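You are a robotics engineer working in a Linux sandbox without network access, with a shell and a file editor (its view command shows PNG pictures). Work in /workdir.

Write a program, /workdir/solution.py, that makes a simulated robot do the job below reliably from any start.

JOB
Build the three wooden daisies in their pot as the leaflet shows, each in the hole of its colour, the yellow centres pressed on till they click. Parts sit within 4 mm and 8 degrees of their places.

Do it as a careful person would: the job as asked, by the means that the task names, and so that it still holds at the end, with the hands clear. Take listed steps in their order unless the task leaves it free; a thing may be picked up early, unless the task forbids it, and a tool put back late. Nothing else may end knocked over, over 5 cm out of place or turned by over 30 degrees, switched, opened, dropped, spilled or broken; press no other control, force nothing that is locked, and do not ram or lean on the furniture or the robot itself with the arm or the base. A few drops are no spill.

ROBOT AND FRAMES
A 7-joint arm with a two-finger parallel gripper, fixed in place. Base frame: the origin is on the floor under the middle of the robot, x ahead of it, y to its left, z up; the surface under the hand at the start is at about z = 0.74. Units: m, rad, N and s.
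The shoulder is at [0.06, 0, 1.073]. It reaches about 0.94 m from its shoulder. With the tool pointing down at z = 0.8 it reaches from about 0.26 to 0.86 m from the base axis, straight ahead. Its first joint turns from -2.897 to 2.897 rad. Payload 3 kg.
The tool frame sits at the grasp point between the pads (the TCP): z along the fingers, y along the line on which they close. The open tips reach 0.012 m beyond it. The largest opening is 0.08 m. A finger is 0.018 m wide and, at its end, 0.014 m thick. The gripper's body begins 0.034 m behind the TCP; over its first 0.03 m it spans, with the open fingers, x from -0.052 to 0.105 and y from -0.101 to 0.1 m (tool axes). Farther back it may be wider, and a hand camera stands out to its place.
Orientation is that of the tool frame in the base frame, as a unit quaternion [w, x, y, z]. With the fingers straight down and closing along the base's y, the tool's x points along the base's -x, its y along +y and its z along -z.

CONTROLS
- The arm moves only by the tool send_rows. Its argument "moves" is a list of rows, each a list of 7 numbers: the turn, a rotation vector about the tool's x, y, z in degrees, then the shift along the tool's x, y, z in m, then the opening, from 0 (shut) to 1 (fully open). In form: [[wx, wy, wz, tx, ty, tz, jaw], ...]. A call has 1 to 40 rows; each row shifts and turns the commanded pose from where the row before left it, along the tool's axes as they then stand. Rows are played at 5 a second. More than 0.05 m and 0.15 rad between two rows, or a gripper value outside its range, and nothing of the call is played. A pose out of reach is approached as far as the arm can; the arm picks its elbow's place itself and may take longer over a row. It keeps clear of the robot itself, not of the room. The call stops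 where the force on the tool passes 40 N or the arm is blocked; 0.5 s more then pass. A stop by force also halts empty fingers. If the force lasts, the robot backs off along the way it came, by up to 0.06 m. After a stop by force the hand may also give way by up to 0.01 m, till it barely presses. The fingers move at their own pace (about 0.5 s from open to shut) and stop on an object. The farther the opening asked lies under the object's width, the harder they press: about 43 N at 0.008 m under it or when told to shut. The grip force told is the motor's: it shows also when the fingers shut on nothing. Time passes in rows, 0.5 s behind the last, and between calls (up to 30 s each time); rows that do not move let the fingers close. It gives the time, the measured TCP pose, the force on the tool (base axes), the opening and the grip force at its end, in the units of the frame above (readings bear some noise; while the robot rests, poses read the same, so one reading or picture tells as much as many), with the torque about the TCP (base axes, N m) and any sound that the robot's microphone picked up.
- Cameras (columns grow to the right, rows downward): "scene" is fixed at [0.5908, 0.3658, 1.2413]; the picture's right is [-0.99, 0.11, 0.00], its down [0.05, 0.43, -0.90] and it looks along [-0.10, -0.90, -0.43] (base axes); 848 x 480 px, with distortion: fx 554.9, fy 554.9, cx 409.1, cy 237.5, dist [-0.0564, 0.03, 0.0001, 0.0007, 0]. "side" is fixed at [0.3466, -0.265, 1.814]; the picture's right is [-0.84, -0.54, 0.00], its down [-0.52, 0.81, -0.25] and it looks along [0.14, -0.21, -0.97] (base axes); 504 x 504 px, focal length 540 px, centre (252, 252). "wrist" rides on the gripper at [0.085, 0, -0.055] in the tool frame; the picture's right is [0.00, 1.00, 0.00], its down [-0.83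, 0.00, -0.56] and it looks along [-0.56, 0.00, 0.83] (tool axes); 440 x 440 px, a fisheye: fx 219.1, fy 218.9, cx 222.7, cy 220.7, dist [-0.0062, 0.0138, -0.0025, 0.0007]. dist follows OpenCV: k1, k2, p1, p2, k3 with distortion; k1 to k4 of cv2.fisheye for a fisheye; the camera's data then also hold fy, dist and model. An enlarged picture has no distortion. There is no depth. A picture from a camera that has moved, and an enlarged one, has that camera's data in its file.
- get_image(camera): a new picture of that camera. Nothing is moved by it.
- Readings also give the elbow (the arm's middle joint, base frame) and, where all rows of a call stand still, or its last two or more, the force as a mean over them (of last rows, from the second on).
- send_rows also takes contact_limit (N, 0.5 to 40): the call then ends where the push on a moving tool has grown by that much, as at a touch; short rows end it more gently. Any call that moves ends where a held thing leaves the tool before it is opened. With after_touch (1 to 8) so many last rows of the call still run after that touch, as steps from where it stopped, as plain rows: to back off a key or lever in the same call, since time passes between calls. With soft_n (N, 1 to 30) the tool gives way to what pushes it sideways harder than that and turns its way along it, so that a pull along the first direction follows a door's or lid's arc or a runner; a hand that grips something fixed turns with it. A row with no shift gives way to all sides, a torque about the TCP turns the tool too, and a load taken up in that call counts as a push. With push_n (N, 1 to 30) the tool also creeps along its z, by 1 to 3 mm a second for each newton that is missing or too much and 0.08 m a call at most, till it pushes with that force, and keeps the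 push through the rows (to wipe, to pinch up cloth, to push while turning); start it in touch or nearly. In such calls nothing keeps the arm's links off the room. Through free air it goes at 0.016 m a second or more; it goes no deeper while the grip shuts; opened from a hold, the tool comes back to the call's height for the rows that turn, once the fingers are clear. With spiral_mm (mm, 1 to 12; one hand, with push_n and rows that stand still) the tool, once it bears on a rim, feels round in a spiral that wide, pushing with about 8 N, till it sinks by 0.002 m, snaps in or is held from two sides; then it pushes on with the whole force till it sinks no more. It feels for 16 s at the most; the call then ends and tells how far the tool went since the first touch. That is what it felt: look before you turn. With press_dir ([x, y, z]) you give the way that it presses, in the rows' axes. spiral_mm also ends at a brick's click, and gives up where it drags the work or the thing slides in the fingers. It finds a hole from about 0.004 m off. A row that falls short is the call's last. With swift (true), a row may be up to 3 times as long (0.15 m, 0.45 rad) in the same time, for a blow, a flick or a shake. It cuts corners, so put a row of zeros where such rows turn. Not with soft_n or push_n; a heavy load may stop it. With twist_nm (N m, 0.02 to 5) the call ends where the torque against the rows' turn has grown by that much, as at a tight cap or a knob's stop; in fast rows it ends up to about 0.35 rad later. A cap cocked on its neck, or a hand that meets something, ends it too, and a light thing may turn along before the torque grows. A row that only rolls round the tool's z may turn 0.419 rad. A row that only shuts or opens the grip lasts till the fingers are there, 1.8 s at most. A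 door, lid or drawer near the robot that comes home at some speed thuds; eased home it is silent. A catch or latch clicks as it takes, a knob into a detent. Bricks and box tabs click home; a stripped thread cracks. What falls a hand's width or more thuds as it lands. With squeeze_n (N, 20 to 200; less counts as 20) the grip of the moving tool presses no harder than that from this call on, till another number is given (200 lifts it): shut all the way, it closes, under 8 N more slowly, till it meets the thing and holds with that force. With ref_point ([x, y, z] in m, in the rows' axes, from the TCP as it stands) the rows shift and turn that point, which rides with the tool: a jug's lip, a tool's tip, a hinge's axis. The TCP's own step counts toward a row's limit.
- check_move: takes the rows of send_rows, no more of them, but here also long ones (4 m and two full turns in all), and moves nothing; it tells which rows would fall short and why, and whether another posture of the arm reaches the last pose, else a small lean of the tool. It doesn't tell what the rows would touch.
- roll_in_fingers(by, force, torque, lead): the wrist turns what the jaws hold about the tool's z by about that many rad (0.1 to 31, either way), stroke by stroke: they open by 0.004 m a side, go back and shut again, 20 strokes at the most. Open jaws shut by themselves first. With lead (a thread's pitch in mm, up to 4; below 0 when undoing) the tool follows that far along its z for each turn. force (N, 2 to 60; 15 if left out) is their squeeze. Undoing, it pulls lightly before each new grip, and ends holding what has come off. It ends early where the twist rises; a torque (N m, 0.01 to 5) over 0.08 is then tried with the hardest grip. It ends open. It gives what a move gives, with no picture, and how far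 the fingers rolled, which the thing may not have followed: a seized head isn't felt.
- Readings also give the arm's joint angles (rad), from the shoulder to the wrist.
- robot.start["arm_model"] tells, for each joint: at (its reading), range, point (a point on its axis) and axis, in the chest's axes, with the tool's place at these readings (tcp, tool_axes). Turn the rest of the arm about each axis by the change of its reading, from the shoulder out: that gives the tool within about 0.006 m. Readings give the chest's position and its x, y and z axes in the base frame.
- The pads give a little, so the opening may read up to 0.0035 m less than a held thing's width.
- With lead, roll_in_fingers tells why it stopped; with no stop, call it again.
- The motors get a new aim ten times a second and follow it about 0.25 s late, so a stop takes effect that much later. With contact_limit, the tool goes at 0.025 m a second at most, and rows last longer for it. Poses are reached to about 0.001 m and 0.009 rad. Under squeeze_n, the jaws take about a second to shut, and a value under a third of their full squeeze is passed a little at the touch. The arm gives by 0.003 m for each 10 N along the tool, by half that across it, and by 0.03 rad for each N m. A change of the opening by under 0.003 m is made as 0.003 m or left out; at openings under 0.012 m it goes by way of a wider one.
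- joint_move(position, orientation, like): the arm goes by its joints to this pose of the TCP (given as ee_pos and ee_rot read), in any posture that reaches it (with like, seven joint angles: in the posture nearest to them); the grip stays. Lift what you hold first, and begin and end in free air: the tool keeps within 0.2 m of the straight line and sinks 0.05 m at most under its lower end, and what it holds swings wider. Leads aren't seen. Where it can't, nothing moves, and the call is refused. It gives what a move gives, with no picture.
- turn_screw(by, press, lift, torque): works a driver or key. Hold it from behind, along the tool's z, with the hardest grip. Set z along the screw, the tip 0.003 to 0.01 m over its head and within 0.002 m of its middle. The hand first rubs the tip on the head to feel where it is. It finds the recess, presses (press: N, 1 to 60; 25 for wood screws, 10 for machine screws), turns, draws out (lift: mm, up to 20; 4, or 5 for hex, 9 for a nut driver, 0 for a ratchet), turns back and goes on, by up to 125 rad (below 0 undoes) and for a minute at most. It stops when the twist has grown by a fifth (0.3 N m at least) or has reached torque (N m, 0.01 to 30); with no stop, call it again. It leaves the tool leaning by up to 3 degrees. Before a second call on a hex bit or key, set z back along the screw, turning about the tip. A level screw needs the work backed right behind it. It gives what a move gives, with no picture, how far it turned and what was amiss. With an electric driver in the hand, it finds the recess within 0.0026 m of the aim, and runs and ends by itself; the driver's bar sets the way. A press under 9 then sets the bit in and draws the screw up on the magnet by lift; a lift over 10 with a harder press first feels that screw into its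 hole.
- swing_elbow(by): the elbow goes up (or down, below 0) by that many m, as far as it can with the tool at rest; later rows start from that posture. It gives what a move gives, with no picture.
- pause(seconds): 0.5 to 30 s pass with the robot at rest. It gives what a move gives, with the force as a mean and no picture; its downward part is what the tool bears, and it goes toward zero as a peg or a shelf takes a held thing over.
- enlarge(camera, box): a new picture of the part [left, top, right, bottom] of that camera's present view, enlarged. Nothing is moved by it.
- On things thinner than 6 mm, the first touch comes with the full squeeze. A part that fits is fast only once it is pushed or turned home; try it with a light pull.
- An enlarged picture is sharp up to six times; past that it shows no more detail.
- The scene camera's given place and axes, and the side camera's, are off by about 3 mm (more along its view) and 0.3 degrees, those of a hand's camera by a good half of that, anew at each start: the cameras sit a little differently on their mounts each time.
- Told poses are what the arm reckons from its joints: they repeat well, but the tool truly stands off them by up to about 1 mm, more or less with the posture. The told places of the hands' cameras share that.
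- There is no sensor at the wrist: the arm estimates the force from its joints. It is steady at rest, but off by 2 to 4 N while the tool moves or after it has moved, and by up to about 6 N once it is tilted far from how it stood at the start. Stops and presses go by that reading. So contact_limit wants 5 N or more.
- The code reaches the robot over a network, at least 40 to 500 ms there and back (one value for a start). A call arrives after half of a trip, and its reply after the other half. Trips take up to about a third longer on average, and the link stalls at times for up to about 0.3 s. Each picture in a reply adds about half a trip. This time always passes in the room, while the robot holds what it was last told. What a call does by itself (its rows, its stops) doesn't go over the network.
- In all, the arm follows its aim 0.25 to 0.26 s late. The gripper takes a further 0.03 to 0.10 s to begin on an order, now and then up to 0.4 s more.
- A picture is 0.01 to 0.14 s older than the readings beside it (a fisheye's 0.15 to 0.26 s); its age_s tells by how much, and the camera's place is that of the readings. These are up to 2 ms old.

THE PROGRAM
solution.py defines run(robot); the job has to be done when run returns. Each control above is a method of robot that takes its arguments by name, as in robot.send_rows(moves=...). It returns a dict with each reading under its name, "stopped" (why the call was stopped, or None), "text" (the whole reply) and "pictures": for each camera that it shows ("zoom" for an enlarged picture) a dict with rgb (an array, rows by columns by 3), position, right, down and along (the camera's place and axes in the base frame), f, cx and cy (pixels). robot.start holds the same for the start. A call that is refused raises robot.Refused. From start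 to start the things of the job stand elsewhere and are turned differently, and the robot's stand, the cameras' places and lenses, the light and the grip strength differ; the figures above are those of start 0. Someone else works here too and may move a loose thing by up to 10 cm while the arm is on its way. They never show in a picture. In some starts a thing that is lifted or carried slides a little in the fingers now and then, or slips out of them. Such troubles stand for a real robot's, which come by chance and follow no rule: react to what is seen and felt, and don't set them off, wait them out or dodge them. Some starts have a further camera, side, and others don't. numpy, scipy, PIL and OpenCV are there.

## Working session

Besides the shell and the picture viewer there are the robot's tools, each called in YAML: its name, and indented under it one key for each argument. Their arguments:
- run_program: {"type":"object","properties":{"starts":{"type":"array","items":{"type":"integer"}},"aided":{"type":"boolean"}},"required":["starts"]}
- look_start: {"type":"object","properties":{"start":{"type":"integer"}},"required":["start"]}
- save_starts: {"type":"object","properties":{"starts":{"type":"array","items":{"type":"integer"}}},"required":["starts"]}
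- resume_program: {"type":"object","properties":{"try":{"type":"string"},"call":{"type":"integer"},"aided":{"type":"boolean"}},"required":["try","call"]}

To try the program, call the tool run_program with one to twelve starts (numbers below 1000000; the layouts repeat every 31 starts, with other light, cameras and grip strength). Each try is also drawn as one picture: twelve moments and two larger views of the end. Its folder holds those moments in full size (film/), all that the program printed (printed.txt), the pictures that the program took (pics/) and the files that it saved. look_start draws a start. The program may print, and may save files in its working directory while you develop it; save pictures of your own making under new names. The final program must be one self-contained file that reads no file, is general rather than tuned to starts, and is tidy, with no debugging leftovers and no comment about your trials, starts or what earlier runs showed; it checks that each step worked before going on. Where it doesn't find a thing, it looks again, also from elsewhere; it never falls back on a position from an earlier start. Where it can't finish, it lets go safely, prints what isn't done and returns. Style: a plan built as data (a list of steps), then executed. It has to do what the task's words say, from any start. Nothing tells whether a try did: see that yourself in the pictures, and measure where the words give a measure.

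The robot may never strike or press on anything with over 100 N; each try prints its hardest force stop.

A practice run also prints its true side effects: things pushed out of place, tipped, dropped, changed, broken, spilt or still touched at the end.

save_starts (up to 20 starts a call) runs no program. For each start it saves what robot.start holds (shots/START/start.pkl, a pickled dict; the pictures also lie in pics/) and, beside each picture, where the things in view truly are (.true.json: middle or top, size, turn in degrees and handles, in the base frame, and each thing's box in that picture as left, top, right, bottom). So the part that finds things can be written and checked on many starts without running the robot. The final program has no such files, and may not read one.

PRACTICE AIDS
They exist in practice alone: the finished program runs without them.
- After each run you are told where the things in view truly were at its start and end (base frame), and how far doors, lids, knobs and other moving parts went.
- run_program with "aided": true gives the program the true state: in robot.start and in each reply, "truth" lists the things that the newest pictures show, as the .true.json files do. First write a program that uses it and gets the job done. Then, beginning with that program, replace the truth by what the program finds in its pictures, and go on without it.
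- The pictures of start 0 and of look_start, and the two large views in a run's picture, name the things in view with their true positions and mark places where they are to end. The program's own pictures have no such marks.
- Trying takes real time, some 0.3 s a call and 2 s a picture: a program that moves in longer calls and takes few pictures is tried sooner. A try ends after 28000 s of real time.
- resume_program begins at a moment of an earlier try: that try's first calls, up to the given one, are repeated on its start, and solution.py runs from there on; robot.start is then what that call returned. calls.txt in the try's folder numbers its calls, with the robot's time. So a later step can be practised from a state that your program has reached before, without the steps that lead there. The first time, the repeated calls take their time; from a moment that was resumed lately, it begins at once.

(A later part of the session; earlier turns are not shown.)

```bash
cd /workdir && ls && wc -l dev/*.py && cat dev/p1_geom.py
```

```text
dev
dev_v1
dev_v2
lg.sh
mont.py
mt.py
pics
runs
shots
solution.py
start0
tab.py
    88 dev/base.py
   106 dev/dbg.py
    24 dev/e1.py
    19 dev/e2.py
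    30 dev/e3.py
    16 dev/e4.py
    25 dev/e5.py
    15 dev/e6.py
    19 dev/e7.py
     9 dev/e8.py
    19 dev/lib.py
    25 dev/opt.py
   352 dev/p1_geom.py
   212 dev/p2_vision.py
   277 dev/p3_plan.py
   331 dev/p4_robot.py
   187 dev/p5_look.py
   557 dev/p6_job.py
     7 dev/reg.py
    22 dev/t1.py
    16 dev/t2.py
     7 dev/t3.py
    15 dev/vis.py
  2378 total
"""Build the three wooden daisies in their pot, in the leaflet's order.

Every part is found by laying its drawing over the hand camera's pictures.
Grasps and paths are chosen against a model of the hand, the forearm and the
things on the table.  The job itself is the list PLAN near the end.
"""
import itertools
from dataclasses import dataclass, field, replace

import cv2
import numpy as np
from scipy.ndimage import maximum_filter1d
from scipy.spatial import ConvexHull
from scipy.spatial.transform import Rotation

MM = 0.001
DEG = np.pi / 180
UP = np.array([0.0, 0.0, 1.0])
TABLE_Z = 0.74


# ---------------------------------------------------------------- geometry

def pose(place=(0, 0, 0), axes=None):
    T = np.eye(4)
    T[:3, 3] = place
    if axes is not None:
        T[:3, :3] = axes
    return T


def turn(vector):
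    return cv2.Rodrigues(np.asarray(vector, float))[0]


def turn_between(A, B):
    """Rotation vector, in A's axes, from the axes of pose A to those of B."""
    return Rotation.from_matrix(A[:3, :3].T @ B[:3, :3]).as_rotvec()


def upright(place, spin=0.0):
    return pose(place, turn(spin * UP))


def apply(T, points):
    return np.asarray(points) @ T[:3, :3].T + T[:3, 3]


def inverse(T):
    return pose(-T[:3, :3].T @ T[:3, 3], T[:3, :3].T)


def shifted(T, by):
    return pose(T[:3, 3] + by, T[:3, :3])


def rigid(axes):
    """The rotation nearest to axes that were told in a few decimals."""
    return Rotation.from_matrix(np.array(axes, float).T).as_matrix()


def unit(v):
    return v / np.maximum(np.linalg.norm(v, axis=-1, keepdims=True), 1e-12)


def wrap(angle, period=2 * np.pi):
    return (angle + period / 2) % period - period / 2


def spin_of(T):
    return np.arctan2(T[1, 0] - T[0, 1], T[0, 0] + T[1, 1])


def lean_of(T):
    return np.arccos(np.clip(T[2, 2], -1, 1))


def bearing(vector):
    return np.arctan2(vector[1], vector[0])


def level(angle):
    return np.array([np.cos(angle), np.sin(angle), 0.0])


def circle(radius, z, count):
    return np.array([radius * level(a) + z * UP for a in np.arange(count) * 2 * np.pi / count])


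class Convex:
    """A convex solid, from its corners in mm."""

    def __init__(self, corners, colour=None):
        self.hull = ConvexHull(np.asarray(corners, float) * MM)
        self.corners = self.hull.points[self.hull.vertices]
        first = np.unique(self.hull.equations.round(5) + 0.0, axis=0, return_index=True)[1]
        self.planes = self.hull.equations[first]
        self.low, self.high = self.corners.min(0), self.corners.max(0)
        self.colour = colour

    def heights(self, points):
        return points @ self.planes[:, :3].T + self.planes[:, 3]

    def distance(self, points):
        """Signed distance, a little too small off the corners."""
        return self.heights(points).max(-1)

    def hides(self, eye, points, slack):
        """Which sight lines from the eye to the points pass deeper than slack through it."""
        a, b = self.heights(eye) + slack, self.heights(points) + slack
        cross = a / np.where(np.abs(a - b) < 1e-12, 1e-12, a - b)
        enter = np.where(a > 0, np.where(b > 0, 2.0, cross), 0.0).max(1)
        leave = np.where((a <= 0) & (b > 0), cross, 1.0).min(1)
        return enter < leave

    def edges(self, spacing):
        """Rows of point, tangent and the normals of the two faces, along all edges."""
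        rows, normals = [], self.hull.equations[:, :3]
        for i, neighbours in enumerate(self.hull.neighbors):
            for k, j in enumerate(neighbours):
                if j > i and normals[i] @ normals[j] < 0.99999:
                    a, b = self.hull.points[np.delete(self.hull.simplices[i], k)]
                    count = round(np.linalg.norm(b - a) / spacing + 0.1) or int(spacing > 2 * MM)
                    rows += [(a + (b - a) * (n + 0.5) / count, unit(b - a), normals[i], normals[j])
                             for n in range(count)]
        return np.array(rows)

    def skin(self, spacing):
        """Points all over the surface."""
        points = [self.corners]
        for a, b, c in self.hull.points[self.hull.simplices]:
            count = int(max(np.linalg.norm([b - a, c - a, c - b], axis=1)) / spacing * 2) + 1
            u, v = (m.ravel() / count for m in np.mgrid[:count + 1, :count + 1])
            points.append((a + np.outer(u, b - a) + np.outer(v, c - a))[u + v <= 1])
        points = np.vstack(points)
        first = np.unique((points / spacing).round(), axis=0, return_index=True)[1]
        return points[np.union1d(first, np.arange(len(self.corners)))]


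def block(xs, ys, zs, colour=None):
    return Convex(list(itertools.product(xs, ys, zs)), colour)


def turned(profile, colour=None, at=(0, 0), sides=32):
    """A solid of revolution from (radius, z) pairs."""
    return Convex(np.vstack([circle(r, z, sides) for r, z in profile]) + [*at, 0], colour)


def rod(radius, z0, z1, at=(0, 0)):
    """A coarse prism round a cylinder."""
    return turned([(radius * 1.035, z0), (radius * 1.035, z1)], at=at, sides=12)


def rim(radius, z, colour, at=(0, 0), facing=1, hole=False):
    """The edge of a disc or of a hole on a level face, in the rows of Convex.edges."""
    out = circle(1.0, 0.0, int(np.clip(8 * radius, 28, 120)))
    points = (out * radius + [*at, z]) * MM
    return np.stack([points, np.cross(UP, out), np.tile(facing * UP, (len(out), 1)),
                     -out if hole else out], 1), colour


class Shape:
    """What a thing looks like (pieces, rims) and the room that it takes (bulk)."""

    def __init__(self, pieces, rims=(), bulk=None, spacing=1.2 * MM):
        self.pieces, self.bulk = pieces, bulk or pieces
        groups = []
        for piece in pieces:
            rows = piece.edges(spacing)
            for other in pieces:
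                if other is not piece:
                    rows = rows[other.distance(rows[:, 0]) > 0.02 * MM]
            groups.append((rows, piece.colour))
        solid = sum(len(rows) for rows, _ in groups)
        groups += rims
        self.edges = np.concatenate([rows for rows, _ in groups])
        self.colours = np.array([colour or 'any' for rows, colour in groups for _ in rows])
        self.is_rim = np.arange(len(self.edges)) >= solid
        self.corners = np.vstack([piece.corners for piece in pieces] or [self.edges[:, 0]])
        self.middle = (self.corners.min(0) + self.corners.max(0)) / 2
        self.radius = np.linalg.norm(self.corners - self.middle, axis=1).max()


# ---------------------------------------------------------------- the kit, in mm

class Grip:
    """Where the pads can take a part.

    They are width apart and turned from the part's frame by one of the spins.  They touch it
    over the heights span, on lines that run along its axis and lie so far to the side.  The
    fingertips keep a gap from the floor.
    """

    def __init__(self, width, span, spins=(0,), lines=(0,), gap=1.8, cost=0.0):
        self.width, self.gap, self.cost = width * MM, gap * MM, cost
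        self.span, self.lines = np.multiply(span, MM), np.multiply(lines, MM)
        self.spins, self.middle = np.multiply(spins, DEG), self.span.mean() * UP


class Kind(Shape):
    """A loose part.  Its frame has z along its axis and the origin under its foot.

    order: how many times it repeats round the axis (0: round).  rests: the leans in which it
    can be set down, each with the tips from which it still falls into that lean (degrees).
    """

    def __init__(self, name, colour, order, pieces, rims, bulk, grips, rests):
        self.is_stem = name.endswith('stem')
        super().__init__(pieces, rims, bulk, (2.5 if self.is_stem else 1.2) * MM)
        self.name, self.colour, self.order = name, colour, order
        self.grips, self.rests = grips, rests
        self.height = self.corners[:, 2].max()
        self.skin = np.vstack([piece.skin(4 * MM) for piece in bulk])

    def spins(self):
        """The turns about the axis after which it looks the same."""
        return np.linspace(0, 2 * np.pi, self.order or 24, endpoint=False)


def stem(colour, length, tip):
    neck = length - tip
    pieces = [turned([(3.2, 0), (4, 0.8), (4, neck - 0.1), (3.9, neck)], 'green'),
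              turned([(2.5, neck + 0.05), (2.5, length - 0.8), (1.7, length)], colour)]
    kind = Kind(f'{colour} stem', 'green', 0, pieces, [], [rod(4, 0, neck), rod(2.5, neck, length)],
                [Grip(8, (neck - 18, neck), gap=1.1)], {90: (0,)})
    kind.neck = neck * MM
    kind.colours[kind.edges[:, 0, 2] > (length - 0.5) * MM] = 'any'
    return kind


def petals(count, half_outline, z0, z1, colour):
    flat = [(x, side * y) for x, y in half_outline for side in (1, -1)]
    corners = np.array([(x, y, z) for x, y in flat for z in (z0, z1)])
    return [Convex(corners @ turn(UP * 2 * np.pi * k / count).T, colour) for k in range(count)]


def large_bloom(colour):
    pieces = petals(10, [(0, 1.0), (20.8, 5.85), (25.3, 4.2), (27, 0)], 6.2, 14, colour)
    pieces.append(turned([(8, 0), (8, 6.2)], colour))
    rims = [rim(2.9, 14, colour, hole=True), rim(2.9, 0, colour, facing=-1, hole=True)]
    return Kind(f'large {colour} bloom', colour, 10, pieces, rims, [rod(26.5, 6, 14), rod(8, 0, 6)],
                [Grip(51.4, (6, 14), lines=(-4.5, 4.5))], {0: (0, 13, 26)})


def small_bloom(colour):
    pieces = petals(8, [(0, 1.1), (13.6, 4.75), (16.8, 3.45), (18, 0)], 0, 8, colour)
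    rims = [rim(2.9, 8, colour, hole=True), rim(2.9, 0, colour, facing=-1, hole=True)]
    return Kind(f'small {colour} bloom', colour, 8, pieces, rims, [rod(17.5, 0, 8)],
                [Grip(33.7, (0, 8), spins=(22.5,), lines=(-3.5, 3.5))], {0: (0, 13, 26)})


def sleeve():
    root, along = np.array([7.0, 0, 5.0]), np.array([20.3, 0, 16.0])
    across, face = np.array([0, 6.4, 0]), 0.9 * np.cross(unit(along), [0, 1, 0])
    leaf = np.array([root + t * along + side * abs(np.sin(np.pi * t)) ** 0.87 * across + skin * face
                     for t in np.linspace(0, 1, 11) for side in (1, -1) for skin in (1, -1)])
    leaves = [Convex(leaf, 'green'), Convex(leaf * [-1, -1, 1], 'green')]
    tube = turned([(7.6, 0), (8, 0.4), (8, 25.6), (7.6, 26)], 'green')
    rims = [rim(4.5, 25.3, 'green', hole=True), rim(4.5, 0.7, 'green', facing=-1, hole=True)]
    by_tube = Grip(16, (11, 26), spins=range(-80, 100, 10))
    by_leaves = Grip(55.8, (17.5, 24.5), spins=(90,), cost=4.0)
    return Kind('leaf sleeve', 'green', 2, [tube] + leaves, rims, [rod(8, 0, 26)] + leaves,
                [by_tube, by_leaves], {0: (0, 9, 18), 90: (0,)})


def centre():
    dome = turned([(8.55, 0), (9, 1), (9, 8.8), (7.4, 12.3), (4, 14.4), (0.1, 15)], 'yellow')
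    rims = [rim(2.7, 0.7, 'yellow', facing=-1, hole=True)]
    return Kind('yellow centre', 'yellow', 0, [dome], rims,
                [turned([(9.3, 0), (9.3, 10), (4, 15)], sides=12)],
                [Grip(18, (1, 9))], {0: (0, 13, 26), 90: (0,)})


KINDS = {kind.name: kind for kind in (
    stem('blue', 102, 23), stem('pink', 130, 31), stem('white', 160, 31), sleeve(),
    large_bloom('blue'), large_bloom('pink'), large_bloom('white'),
    small_bloom('white'), small_bloom('pink'), centre())}

# The pot's frame lies in the middle of its top, with the white hole toward y.
HOLES = {colour: 40 * level(angle * DEG)[:2]
         for colour, angle in (('white', 90), ('pink', 210), ('blue', 330))}
LEAF_SPINS = {'blue': 0.0, 'pink': 60 * DEG, 'white': 120 * DEG}
HOLE_DEPTH = 24 * MM
POT_HEIGHT, POT_TOP_RADIUS = 56 * MM, 62 * MM
POT = Shape([], [rim(12.5, 0.3, colour, at) for colour, at in HOLES.items()]
            + [rim(4.5, 0.3, colour, at, hole=True) for colour, at in HOLES.items()]
            + [rim(59, 0, 'white', hole=True)],
            [turned([(66.5, -56), (66.5, -3), (63.5, 0)], sides=24)])

# The board's frame lies in the middle of its top, with the rack toward -x and y.
BOARD_THICKNESS, RAIL_HEIGHT = 9 * MM, 6 * MM
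POT_ON_BOARD = pose((0, -20 * MM, POT_HEIGHT))
RACK_SEATS = [np.array([x, 100, 4]) * MM for x in (-290, -220, -150)]
TABLE = block((-1200, 1200), (-500, 600), (-200, -9))
PLATE = block((-410, 410), (-170, 170), (-9, 0))
RACK = block((-308, -132), (85, 115), (0, 24))
BOARD = Shape([PLATE, RACK], spacing=10 * MM, bulk=(
    [TABLE, PLATE, RACK] + [rod(3.5, 0, 12, (x, -10)) for x in (-290, -220, -150)]
    + [rod(2, 0, 12, (x, 85)) for x in (145, 235, 325)]
    + [block((x - 13.5, x + 13.5), (-38, 8), (0, 5.5)) for x in (160, 245)]))

# The leaflet's frame lies on the table, under the middle of its lower edge.
LEAFLET_TOP = np.array([0, 148, 257])
SHEET = Convex([[x, y, 0] + k * LEAFLET_TOP for x in (-210, 210) for y in (0, 3) for k in (0, 1)],
               'white')
LEAFLET = Shape([SHEET], spacing=8 * MM,
                bulk=[SHEET, block((-210, 210), (0, 150), (0, 3))])
WALL = Convex(list(itertools.product((-900, 900), (175, 400), (0, 900))))


# ---------------------------------------------------------------- the hand, in mm

TIP_Z = 12.2 * MM
PAD_Z, PAD_HALF = 3.4 * MM, 8.8 * MM
FULL_OPENING = 0.08
CAMERA_CORNERS = [(95, -48.5), (75, -62), (86, -79), (106, -65.5)]
PALM = [block((-21, 21), (-104, 104), (-100, -35)),
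        block((-30, 30), (-90, 108), (-135, -100)),
        rod(45, -250, -100),
        block((-52, -30), (-18, 18), (-80, -42)),
        Convex([(x, y, z) for x, z in CAMERA_CORNERS for y in (-13, 13)]),
        Convex([(x, y, z + dz) for x, z in ((82, -70), (22, -94)) for y in (-6, 6) for dz in (-6, 6)])]
FINGERS = {side: [block((-8.9, 8.9), (0, side * 15), (-5.6, 12.2)),
                  Convex([(sx * x, side * y, z) for sx in (-1, 1) for x, y, z in (
                      (9, 8.5, -5.6), (9, 19, -5.6), (10.5, 26.5, -24), (10.5, 26.5, -37),
                      (10.5, 12, -37))])] for side in (1, -1)}


def finger_marks(side):
    """The edges of an open fingertip that the hand camera sees."""
    rows = []
    for ends in (((8.75, 40.5, 10.15), (8.75, 53, 10.15)), ((8.75, 49.55, 8), (8.75, 49.55, -4.5)),
                 ((8.75, 53.85, 9), (8.75, 54.3, -4.5)), ((8, 48.15, -5.25), (-8, 48.15, -5.25)),
                 ((-8.75, 40.5, -5.05), (-8.75, 47.5, -5.05))):
        a, b = np.array(ends) * [MM, side * MM, MM]
        rows += [(a + t * (b - a), unit(b - a), (1, 0, 0), (0, side, 1))
                 for t in np.linspace(0, 1, 16)]
    return np.array(rows, float), None


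OPEN_FINGERTIPS = Shape([], [finger_marks(1), finger_marks(-1)])


def hand_solids(tool, opening):
    """The parts of the hand that can hide something, each with its pose."""
    return [(PALM[0], tool)] + [(piece, tool @ pose((0, side * opening / 2, 0)))
                                for side, pieces in FINGERS.items() for piece in pieces]


def tool_axes(heading, tilt=0.0):
    """The fingers point down, the camera looks toward the heading, and a tilt lowers it."""
    return turn(heading * UP) @ turn([0, -tilt, 0]) @ np.diag([-1.0, 1.0, -1.0])
```

```bash
cd /workdir && cat dev/p2_vision.py dev/p3_plan.py
```

```text
# ---------------------------------------------------------------- pictures

# colour: middle hue, hue tolerance (degrees), least saturation
HUES = {'green': (138, 42, 0.22), 'blue': (200, 19, 0.36), 'pink': (333, 27, 0.20),
        'yellow': (50, 13, 0.48)}


def ramp(value, middle, width):
    return np.clip((value - middle) / width + 0.5, 0, 1)


def camera_pose(picture):
    return pose(picture['position'], rigid([picture['right'], picture['down'], picture['along']]))


class View:
    """A picture, its camera, and the hand as it stood then."""

    def __init__(self, picture, camera=None, tool=None, opening=0.0, balance=(1, 1, 1)):
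        self.lens = picture
        self.rgb = np.asarray(picture['rgb'], np.float32) * np.float32(balance)
        self.camera = camera_pose(picture) if camera is None else camera
        self.eye, self.tool = self.camera[:3, 3], tool
        self.hand = [] if tool is None else hand_solids(tool, opening)
        self.enlarged, self.cache = picture.get('model') != 'fisheye', {}

    def project(self, points):
        """Pixels (column, row) of points in the base frame."""
        q = (np.asarray(points) - self.eye) @ self.camera[:3, :3]
        k = self.lens.get('dist', (0, 0, 0, 0))
        if self.lens.get('model') == 'fisheye':
            off = np.hypot(q[..., 0], q[..., 1]) + 1e-12
            a = np.arctan2(off, q[..., 2])
            scale = a * (1 + k[0] * a ** 2 + k[1] * a ** 4 + k[2] * a ** 6 + k[3] * a ** 8) / off
        else:
            depth = np.maximum(q[..., 2], 1e-4)
            r2 = np.minimum((q[..., 0] ** 2 + q[..., 1] ** 2) / depth ** 2, 2.0)
            scale = (1 + k[0] * r2 + k[1] * r2 ** 2) / depth
        focal = [self.lens['f'], self.lens.get('fy', self.lens['f'])]
        return q[..., :2] * scale[..., None] * focal + [self.lens['cx'], self.lens['cy']]

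    def inside(self, pixels, border=3):
        size = np.array(self.rgb.shape[1::-1])
        within = ((pixels > border) & (pixels < size - 1 - border)).all(-1)
        if self.lens.get('model') == 'fisheye':
            within &= np.linalg.norm(pixels - size / 2, axis=-1) < 0.52 * size[0]
        return within

    def hidden(self, points, solids, slack=0.15 * MM):
        return hidden(self.eye, points, self.hand + list(solids), slack)

    def likeness(self, colour):
        """How well each pixel fits a colour, from 0 to 1."""
        if colour not in self.cache:
            soft = cv2.GaussianBlur(self.rgb, (0, 0), 0.8) / 255
            hue, saturation, value = cv2.split(cv2.cvtColor(soft, cv2.COLOR_RGB2HSV))
            if colour == 'any':
                fits = np.ones_like(value)
            elif colour == 'white':
                fits = (1 - ramp(saturation, 0.25, 0.1)) * ramp(value, 0.25, 0.2)
            else:
                middle, tolerance, least = HUES[colour]
                fits = (ramp(tolerance, np.abs(wrap(hue - middle, 360)), 0.4 * tolerance)
                        * ramp(saturation, least, 0.12) * ramp(value, 0.04, 0.04))
            self.cache[colour] = fits.astype(np.float32)
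        return self.cache[colour]

    def slopes(self, blur):
        """The gradient of log brightness per channel, scaled to the height of a step."""
        if blur not in self.cache:
            soft = cv2.GaussianBlur(np.log(self.rgb + 20), (0, 0), blur)
            gain = 2.5 * np.hypot(blur, 0.9) / 8 / np.sqrt(3)
            self.cache[blur] = [cv2.Sobel(soft, cv2.CV_32F, *d, scale=gain) for d in ((1, 0), (0, 1))]
        return self.cache[blur]


def sample(image, pixels):
    pixels = pixels.astype(np.float32)
    return cv2.remap(image, pixels[..., 0], pixels[..., 1], cv2.INTER_LINEAR,
                     borderMode=cv2.BORDER_REPLICATE)


def hidden(eye, points, solids, slack=0.15 * MM):
    """Which points cannot be seen from the eye for the (Convex, pose) pairs."""
    covered = np.zeros(len(points), bool)
    for piece, T in solids:
        back = inverse(T)
        start, ends = apply(back, eye), apply(back, points)
        middle, sight = (piece.low + piece.high) / 2 - start, ends - start
        along = np.clip(sight @ middle / (sight * sight).sum(1), 0, 1)
        near = ~covered & (np.linalg.norm(sight * along[:, None] - middle, axis=1)
                           < np.linalg.norm(piece.high - piece.low) / 2 - min(slack, 0))
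        if near.any():
            covered[near] = piece.hides(start, ends[near], slack)
    return covered


# ---------------------------------------------------------------- laying a shape over pictures

def outline(shape, T, view, screens, most):
    """Indices of the shape's edge points that show in a view, and which border the background."""
    point, _, first, second = shape.edges.transpose(1, 0, 2)
    sight = apply(inverse(T), view.eye) - point
    front1, front2 = (first * sight).sum(1) > 0, (second * sight).sum(1) > 0
    contour = (front1 != front2) & ~shape.is_rim
    crease = front1 & front2 & ((first * second).sum(1) < 0.5)
    chosen = np.flatnonzero(np.where(shape.is_rim, front1, contour | crease))
    chosen = chosen[view.inside(view.project(apply(T, point[chosen])))]
    if len(chosen) > 2 * most:
        chosen = chosen[np.linspace(0, len(chosen) - 1, 2 * most).astype(int)]
    world, own = apply(T, point[chosen]), [(piece, T) for piece in shape.pieces]
    covered = view.hidden(world, screens) | (~shape.is_rim[chosen] & hidden(view.eye, world, own))
    chosen = chosen[~covered]
    if len(chosen) > most:
        chosen = chosen[np.linspace(0, len(chosen) - 1, most).astype(int)]
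    beside = apply(T, point[chosen] + 1.0 * MM * unit(first[chosen] + second[chosen]))
    beyond = view.eye + 3 * (beside - view.eye)
    return chosen, contour[chosen] & ~hidden(view.eye, beyond, own, 0.0)


def match_edges(shape, T, view, chosen, outer, reach):
    """Look across each edge point for the picture's edge.

    Gives the points, the directions in which they were sought (base frame), how far off
    the edge is there (m), the size of a pixel there (m) and how convincing the edge is.
    """
    point, tangent, first, second = shape.edges[chosen].transpose(1, 0, 2)
    point, tangent = apply(T, point), tangent @ T[:3, :3].T
    across = unit(np.cross(tangent, point - view.eye))
    sight = unit(point - view.eye)
    outward = np.where(shape.is_rim[chosen, None], second, unit(first) + unit(second)) @ T[:3, :3].T
    across *= np.where((across * (outward - sight * (outward * sight).sum(1, keepdims=True))).sum(1)
                       < 0, -1, 1)[:, None]
    pixel = view.project(point)
    ahead = unit(view.project(point + 1e-4 * tangent) - pixel)
    normal = ahead[:, ::-1] * [1, -1]
    gain = ((view.project(point + 1e-4 * across) - pixel) * normal).sum(1) / 1e-4
    normal *= np.sign(gain)[:, None]
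    grain = 1 / np.maximum(np.abs(gain), 1.0)
    span = max(reach / np.median(grain), 3.0)
    stride = 1 if span < 14 else 2 if span < 36 else 3
    steps = np.arange(-int(span / stride) - 1, int(span / stride) + 2) * stride
    lines = pixel[:, None] + steps[:, None] * normal[:, None]
    gx, gy = (sample(g, lines) for g in view.slopes(0.9 * stride))
    nx, ny = normal[:, 0, None, None], normal[:, 1, None, None]
    height = np.linalg.norm(gx * nx + gy * ny, axis=2)
    strength = np.maximum(height - np.linalg.norm(gx * ny - gy * nx, axis=2), 0)
    merit = strength ** 2 / (strength ** 2 + 0.09 ** 2) * (0.75 + 0.25 * np.minimum(strength, 1))
    merit *= view.inside(lines, 1)
    for colour in set(shape.colours[chosen]) - {'any'}:
        rows = shape.colours[chosen] == colour
        near = 1.5 + stride
        within, deeper, without = (
            sample(view.likeness(colour), lines[rows] + aside * normal[rows, None])
            for aside in (-near, -max(near, 1.2 * MM / np.median(grain)), near))
        merit[rows] *= 0.08 + 0.92 * np.maximum(within, 0.9 * deeper)
        if colour != 'white':
            merit[rows] *= 1 - 0.7 * without * outer[rows, None]
    left, middle, right = height[:, :-2], height[:, 1:-1], height[:, 2:]
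    merit = merit[:, 1:-1] * ((middle >= left) & (middle > right))
    best = (merit * np.exp(-(steps[1:-1] / span) ** 2 * 1.5)).argmax(1)
    at = np.arange(len(best)), best
    between = 0.5 * (left[at] - right[at]) / np.minimum(left[at] - 2 * middle[at] + right[at], -1e-6)
    offset = (steps[1:-1][best] + stride * np.clip(between, -0.5, 0.5)) * grain
    return point, across, offset, grain, merit[at]


def fit(shape, guess, views, leeway, reach=4 * MM, screens=(), held=False, pivot=None, most=260):
    """The pose near the guess at which the shape's edges lie on those of the views.

    leeway: the doubt in the guess, as three shifts (mm) and three turns (degrees) about the
    pivot.  With held, poses and leeway are in the tool's frame, else in the base frame.
    Gives the pose and the share of the edges that were found.
    """
    pivot = shape.middle if pivot is None else pivot
    prior = np.diag(1 / (np.array(leeway, float) * ([MM] * 3 + [DEG] * 3) + 1e-7) ** 2)
    reaches = [max(reach * 0.62 ** (k // 2), 0.4 * MM) for k in range(14)]
    reaches = reaches[:reaches.index(reaches[-1]) + 2]
    T, moved = guess, np.zeros(6)
    frames = [view.tool if held else np.eye(4) for view in views]
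    for count, reach in enumerate(reaches):
        if count in (0, 2, 5, 8):
            shown = [outline(shape, F @ T, view, screens, most) for view, F in zip(views, frames)]
        found = []
        for view, F, (chosen, outer) in zip(views, frames, shown):
            if len(chosen) > 5:
                point, across, offset, grain, merit = match_edges(shape, F @ T, view, chosen, outer, reach)
                lever, across = apply(inverse(F), point) - apply(T, pivot), across @ F[:3, :3]
                found.append((np.hstack([across, np.cross(lever, across)]), offset, grain, merit,
                              np.full(len(merit), min(1, 30 / len(merit)))))
        if not found:
            return guess, 0.0
        rows, offset, grain, merit, share = (np.concatenate(column) for column in zip(*found))
        noise = np.maximum(0.7 * grain, 0.2 * reach)
        step = np.zeros(6)
        for _ in range(4):
            weight = share * merit / noise ** 2 / (1 + ((offset - rows @ step) / (1.5 * noise)) ** 2)
            step = np.linalg.solve((rows.T * weight) @ rows + prior,
                                   (rows.T * weight) @ offset - prior @ moved)
        moved += step
        axes = turn(step[3:]) @ T[:3, :3]
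        T = pose(apply(T, pivot) + step[:3] - axes @ pivot, axes)
    miss = (offset - rows @ step) / np.maximum(1.8 * grain, 0.35 * MM)
    return T, float(np.mean(merit * np.exp(-miss ** 2)))


def best_fit(shape, guesses, *arguments, **options):
    """The best of the fits from several guesses, of which the first is the likeliest."""
    fits = [fit(shape, guess, *arguments, **options) for guess in guesses]
    return max(fits, key=lambda entry: entry[1] * (1.12 if entry is fits[0] else 1))


# ---------------------------------------------------------------- the arm and its room

AMPLE = 8 * MM
WRIST_RADIUS = 58 * MM
STRETCHED_ELBOW = 0.56


class Chain:
    """The arm's joints, from the robot's own description of them."""

    def __init__(self, start):
        model = start['arm_model']
        chest = pose(start['chest position'], rigid(start['chest axes']))
        self.at, self.limits = np.array(model['at']), np.array(model['range'])
        self.points = apply(chest, model['point'])
        self.axes = unit(np.array(model['axis']) @ chest[:3, :3].T)
        self.tool = chest @ pose(model['tcp'], rigid(model['tool_axes']))
        self.shoulder = self.points[1]
        self.limits[3, 0] = STRETCHED_ELBOW

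    def lines(self, angles):
        """A point on each joint's axis, these axes, and the tool's pose."""
        T, points, axes = np.eye(4), [], []
        for point, axis, change in zip(self.points, self.axes, angles - self.at):
            R = turn(axis * change)
            T = T @ pose(point - R @ point, R)
            points.append(apply(T, point))
            axes.append(T[:3, :3] @ axis)
        return np.array(points), np.array(axes), T @ self.tool

    def follow(self, angles, tool):
        """The joint angles nearest to the given ones that reach a pose, or None."""
        for _ in range(25):
            points, axes, T = self.lines(angles)
            miss = np.r_[tool[:3, 3] - T[:3, 3], T[:3, :3] @ turn_between(T, tool)]
            if np.abs(miss).max() < 0.5 * MM:
                return angles
            J = np.vstack([np.cross(axes, T[:3, 3] - points).T, axes.T])
            step = J.T @ np.linalg.solve(J @ J.T + 1e-5 * np.eye(6), miss)
            angles = angles + step * min(1, 0.25 / np.abs(step).max())
        return None

    def spare(self, angles):
        """How far each joint is from its nearer limit."""
        return np.minimum(angles - self.limits[:, 0], self.limits[:, 1] - angles)

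    def posture(self, tool):
        """The joint angles at a pose when it is reached with the elbow up, or None."""
        azimuth = bearing(tool[:3, 3] - self.shoulder)
        middle = self.limits[6].mean()
        roll = middle + wrap(azimuth - heading_and_lean(tool)[0] - middle)
        return self.follow(np.array([azimuth, 0.5, 0, 1.8, 0, 0.85, roll]), tool)

    def balls(self, angles):
        """Middles of balls that fill the wrist and the forearm."""
        points, axes, _ = self.lines(angles)
        wrist, side = points[5], axes[5]
        over_hand = wrist + np.cross(side, axes[6]) * (np.cross(side, axes[6]) @ (points[6] - wrist))
        return np.vstack([np.linspace(wrist + 0.01 * side, over_hand, 4),
                          np.linspace(wrist + 0.04 * side, wrist + 0.075 * side, 2),
                          np.linspace(wrist + 0.075 * side - 0.04 * axes[4], points[3], 8)])


def heading_and_lean(tool):
    """A tool's axes as a heading and, in that heading's frame, a rotation vector."""
    flipped = tool[:3, :3] @ tool_axes(0)
    heading = spin_of(flipped)
    return heading, Rotation.from_matrix(turn(-heading * UP) @ flipped).as_rotvec()


def outer_skin(pieces, spacing):
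    points = np.vstack([piece.skin(spacing) for piece in pieces])
    return points[np.min([piece.distance(points) for piece in pieces], 0) > -0.1 * MM]


PALM_SKIN = outer_skin(PALM, 7 * MM)
FINGER_SKINS = {side: outer_skin(pieces, 4 * MM) for side, pieces in FINGERS.items()}


def hand_skin(opening, load=()):
    """Points on the hand and on its load in the tool's frame, and the gap that each wants."""
    fingers = [skin + [0, side * opening / 2, 0] for side, skin in FINGER_SKINS.items()]
    points = np.vstack([PALM_SKIN, *fingers, np.reshape(load, (-1, 3))])
    return points, np.where(np.arange(len(points)) < len(PALM_SKIN), 3.5 * MM, 1.0 * MM)


class Room:
    """The things that the robot has to keep clear of, as (Convex, pose) pairs."""

    def __init__(self, solids):
        self.solids = [(piece, inverse(T)) for piece, T in solids]
        corners = [apply(T, piece.corners) for piece, T in solids]
        self.low = np.array([c.min(0) for c in corners])
        self.high = np.array([c.max(0) for c in corners])

    def gaps(self, points, wanted, ample=AMPLE):
        """For each solid, the room left between it and the points, up to an ample one."""
        gaps = np.full(len(self.solids), ample)
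        wanted = np.broadcast_to(wanted, len(points))
        low, high = self.low - wanted.max() - ample, self.high + wanted.max() + ample
        for i in np.flatnonzero(((low < points.max(0)) & (high > points.min(0))).all(1)):
            near = ((points > low[i]) & (points < high[i])).all(1)
            if near.any():
                piece, back = self.solids[i]
                gaps[i] = min(ample, (piece.distance(apply(back, points[near])) - wanted[near]).min())
        return gaps

    def robot_gaps(self, chain, angles, tool, skin):
        return np.minimum(self.gaps(apply(tool, skin[0]), skin[1]),
                          self.gaps(chain.balls(angles), WRIST_RADIUS + 4 * MM))


def awkwardness(chain, room, tool, opening, rise):
    """A cost for coming straight down to a pose from so high over it; None if that can't be done."""
    points, wanted = hand_skin(opening)
    gaps = AMPLE
    for height in np.linspace(0, rise, int(rise / (15 * MM)) + 2):
        gaps = np.minimum(gaps, room.gaps(apply(tool, points) + height * UP, wanted))
        if gaps.min() < 0:
            return None
    low = chain.posture(tool)
    high = None if low is None else chain.follow(low, shifted(tool, rise * UP))
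    if high is None or np.abs(high - low).max() > 0.6:
        return None
    spare = np.minimum(chain.spare(low), chain.spare(high))
    arm_gaps = room.gaps(chain.balls(low), WRIST_RADIUS + 12 * MM, 3 * AMPLE)
    if spare.min() < 0.04 or spare[6] < 0.15 or arm_gaps.min() < 0:
        return None
    return (np.sum((1 - gaps / AMPLE) ** 2) + np.sum((1 - arm_gaps / (3 * AMPLE)) ** 2)
            + 1.5 * np.sum(np.maximum(1 - spare / 0.35, 0) ** 2)
            + 1.5 * max(1 - low[5] / 0.4, 0) ** 2 + 0.2 * low[4] ** 2 + 0.3 * (1 - spare[6] / np.pi) ** 2)


# ---------------------------------------------------------------- paths

def straight(start, by, stride):
    count = int(np.ceil(np.linalg.norm(by) / stride - 1e-6))
    return [shifted(start, by * (k + 1) / count) for k in range(count)]


def crossing(start, goal, swing, righted):
    """Poses 1 cm and 3 degrees apart from one to another, on which the heading changes by swing.

    If righted, the tool points straight down half way.
    """
    (heading, lean), (_, last_lean) = heading_and_lean(start), heading_and_lean(goal)
    leaning = (2 * max(np.linalg.norm(lean), np.linalg.norm(last_lean)) if righted
               else np.linalg.norm(last_lean - lean))
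    way = goal[:3, 3] - start[:3, 3]
    count = int(max(np.linalg.norm(way) / 0.01, np.hypot(swing, leaning) / (2.7 * DEG))) + 1
    poses = []
    for t in np.linspace(0, 1, count + 1):
        shares = (max(1 - 2 * t, 0), max(2 * t - 1, 0)) if righted else (1 - t, t)
        axes = turn((heading + t * swing) * UP) @ turn(shares[0] * lean + shares[1] * last_lean)
        poses.append(pose(start[:3, 3] + t * way, axes @ tool_axes(0)))
    return poses


def clear_heights(room, poses, skin, low):
    """Heights at which the poses pass over what is in their way; if low, no higher than need be."""
    heights = np.array([T[2, 3] for T in poses])
    if low:
        heights[1:-1] = heights.min()
    lifts, needed = np.arange(0, 0.3, 0.012), np.zeros(len(poses))
    for k, T in enumerate(poses):
        points = apply(T, skin[0]) + (heights[k] - T[2, 3]) * UP
        lift = next((z for z in lifts if room.gaps(points + z * UP, skin[1]).min() >= AMPLE), 0.3)
        needed[k] = heights[k] + lift if lift else 0.0
    heights = np.maximum(heights, maximum_filter1d(needed, 7))
    heights = np.minimum(np.maximum.accumulate(heights), np.maximum.accumulate(heights[::-1])[::-1])
    index = np.arange(len(poses))
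    return (heights - 0.01 * np.abs(index[:, None] - index)).max(1)


def route(chain, room, angles, start, goal, skin, low):
    """A clear way to a goal as three legs (up, across, down), or None."""
    swing = wrap(heading_and_lean(goal)[0] - heading_and_lean(start)[0])
    sweep = wrap(bearing(goal[:3, 3] - chain.shoulder) - bearing(start[:3, 3] - chain.shoulder))
    roll = angles[6] + angles[4] * np.cos(angles[5]) + sweep - chain.limits[6].mean()
    swings = sorted((swing, swing - np.sign(swing) * 2 * np.pi), key=lambda s: abs(roll - s))
    at_start = np.minimum(room.robot_gaps(chain, angles, start, skin) - 1 * MM, -0.5 * MM)
    least_spare = np.minimum(chain.spare(angles) - 0.02, 0)

    def passes(legs):
        posture = angles
        for leg, least in zip(legs, (at_start, 0.9 * AMPLE, -0.5 * MM)):
            for T in leg:
                before, posture = posture, chain.follow(posture, T)
                if (posture is None or np.abs(posture - before).max() > 0.3
                        or (chain.spare(posture) < least_spare).any()
                        or (room.robot_gaps(chain, posture, T, skin) < least).any()):
                    return False
        return True

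    for swing in (s for s in swings if abs(roll - s) < np.pi + 0.5):
        ways = [crossing(start, goal, swing, righted) for righted in (False, True)]
        profiles = [clear_heights(room, poses, skin, low) for poses in ways]
        for extra in (0, 0.02, 0.04, 0.07, 0.1, 0.14, 0.19, 0.24, 0.3):
            for poses, heights in zip(ways, profiles):
                heights = np.maximum(heights, min(start[2, 3], goal[2, 3]) + extra)
                across = [shifted(T, (z - T[2, 3]) * UP) for T, z in zip(poses, heights)]
                legs = (straight(start, across[0][:3, 3] - start[:3, 3], 0.008), across[1:],
                        straight(across[-1], goal[:3, 3] - across[-1][:3, 3], 0.008))
                if passes(legs):
                    return legs
    return None


# ---------------------------------------------------------------- grasps

STEEPEST_LEAN = 47 * DEG
PAD_OFFSETS = np.array(list(itertools.product(range(-10, 11), np.arange(-14, 6, 0.5)))) * MM


@dataclass(eq=False)
class Grasp:
    grip: Grip
    hold: np.ndarray    # the part's pose in the tool's frame
    tilt: float         # of the tool against the part's axis
    opening: float      # of the fingers as they come down
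    cost: float


def pad_place(kind, grip, axes, up, headroom, opening):
    """Where the TCP goes in a part's frame for these tool axes, and how well the pads hold.

    up: the vertical in the part's frame;  headroom: the height of its origin over the floor.
    Unless the tool comes from the side of the foot, the pads stay over that, to stand it up.
    """
    heights = np.arange(grip.span[0] + 0.5 * MM, grip.span[1], MM)
    flat = axes[:, [0, 2]]
    pads = grip.middle + PAD_OFFSETS @ flat.T
    drop = PAD_HALF * np.abs(flat.T @ UP).sum()
    fall = PAD_HALF * np.abs(flat.T @ up).sum() + (opening / 2 + 15 * MM) * abs(axes[:, 1] @ up)
    free = pads @ up + headroom - fall > grip.gap
    if axes[2, 2] < 0.3:
        free &= pads[:, 2] - drop > 0.7 * grip.gap
    corners = kind.corners @ axes
    beside = corners[(np.abs(corners[:, 1]) > grip.width / 2 + 0.1 * MM)
                     & (np.abs(corners[:, 1]) < opening / 2 + 17 * MM)]
    x, z = ((beside[:, None, [0, 2]] - pads @ flat)[..., k] for k in (0, 1))
    free &= ~((np.abs(x) < PAD_HALF + 1.5 * MM) & (z < PAD_HALF + 1.5 * MM)).any(0)
    x, z = ((kind.height * UP - pads) @ flat).T
    free &= (z > -33.5 * MM) | (np.abs(x) > 30 * MM)
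    pads, offsets = pads[free], PAD_OFFSETS[free]
    if not free.any():
        return None, 0.0
    lengths = []
    for line in grip.lines:
        touch = np.outer(heights, UP) + line * np.cross(axes[:, 1], UP)
        inside = PAD_HALF - np.abs((touch @ flat)[:, None] - pads @ flat).max(2)
        lengths.append(ramp(inside, 0.7 * MM, 1.4 * MM).sum(0))
    length = np.min(lengths, 0)
    best = (length - np.linalg.norm(offsets * [0.35, 0.15], axis=1) / MM).argmax()
    return pads[best] - PAD_Z * axes[:, 2], length[best] * MM


def grasps(kind, T, floor):
    """The ways to take a part that lies at a pose, the best first."""
    found, tilts = [], np.arange(-180, 180, 7.5) * DEG
    for grip in kind.grips:
        for spin, extra, tilt in itertools.product(kind.spins(), grip.spins, tilts):
            axes = tool_axes(spin + extra, tilt)
            world = T[:3, :3] @ axes
            if world[2, 2] > -np.cos(STEEPEST_LEAN) or abs(world[2, 1]) > np.sin(14 * DEG):
                continue
            for play, pinch in ((5 * MM, 0), (2.8 * MM, 0.6)):
                opening = grip.width + 2 * play
                place, length = pad_place(kind, grip, axes, T[2, :3], T[2, 3] - floor, opening)
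                if length > 2.5 * MM:
                    cost = (grip.cost + pinch + 4 * max(1 - length / (7 * MM), 0)
                            + 1.5 * (1 + world[2, 2]) + (world[2, 1] / 0.2) ** 2
                            + (len(grip.spins) > 1) * extra ** 2)
                    found.append(Grasp(grip, inverse(pose(place, axes)), tilt, opening, cost))
    return sorted(found, key=lambda grasp: grasp.cost)
```

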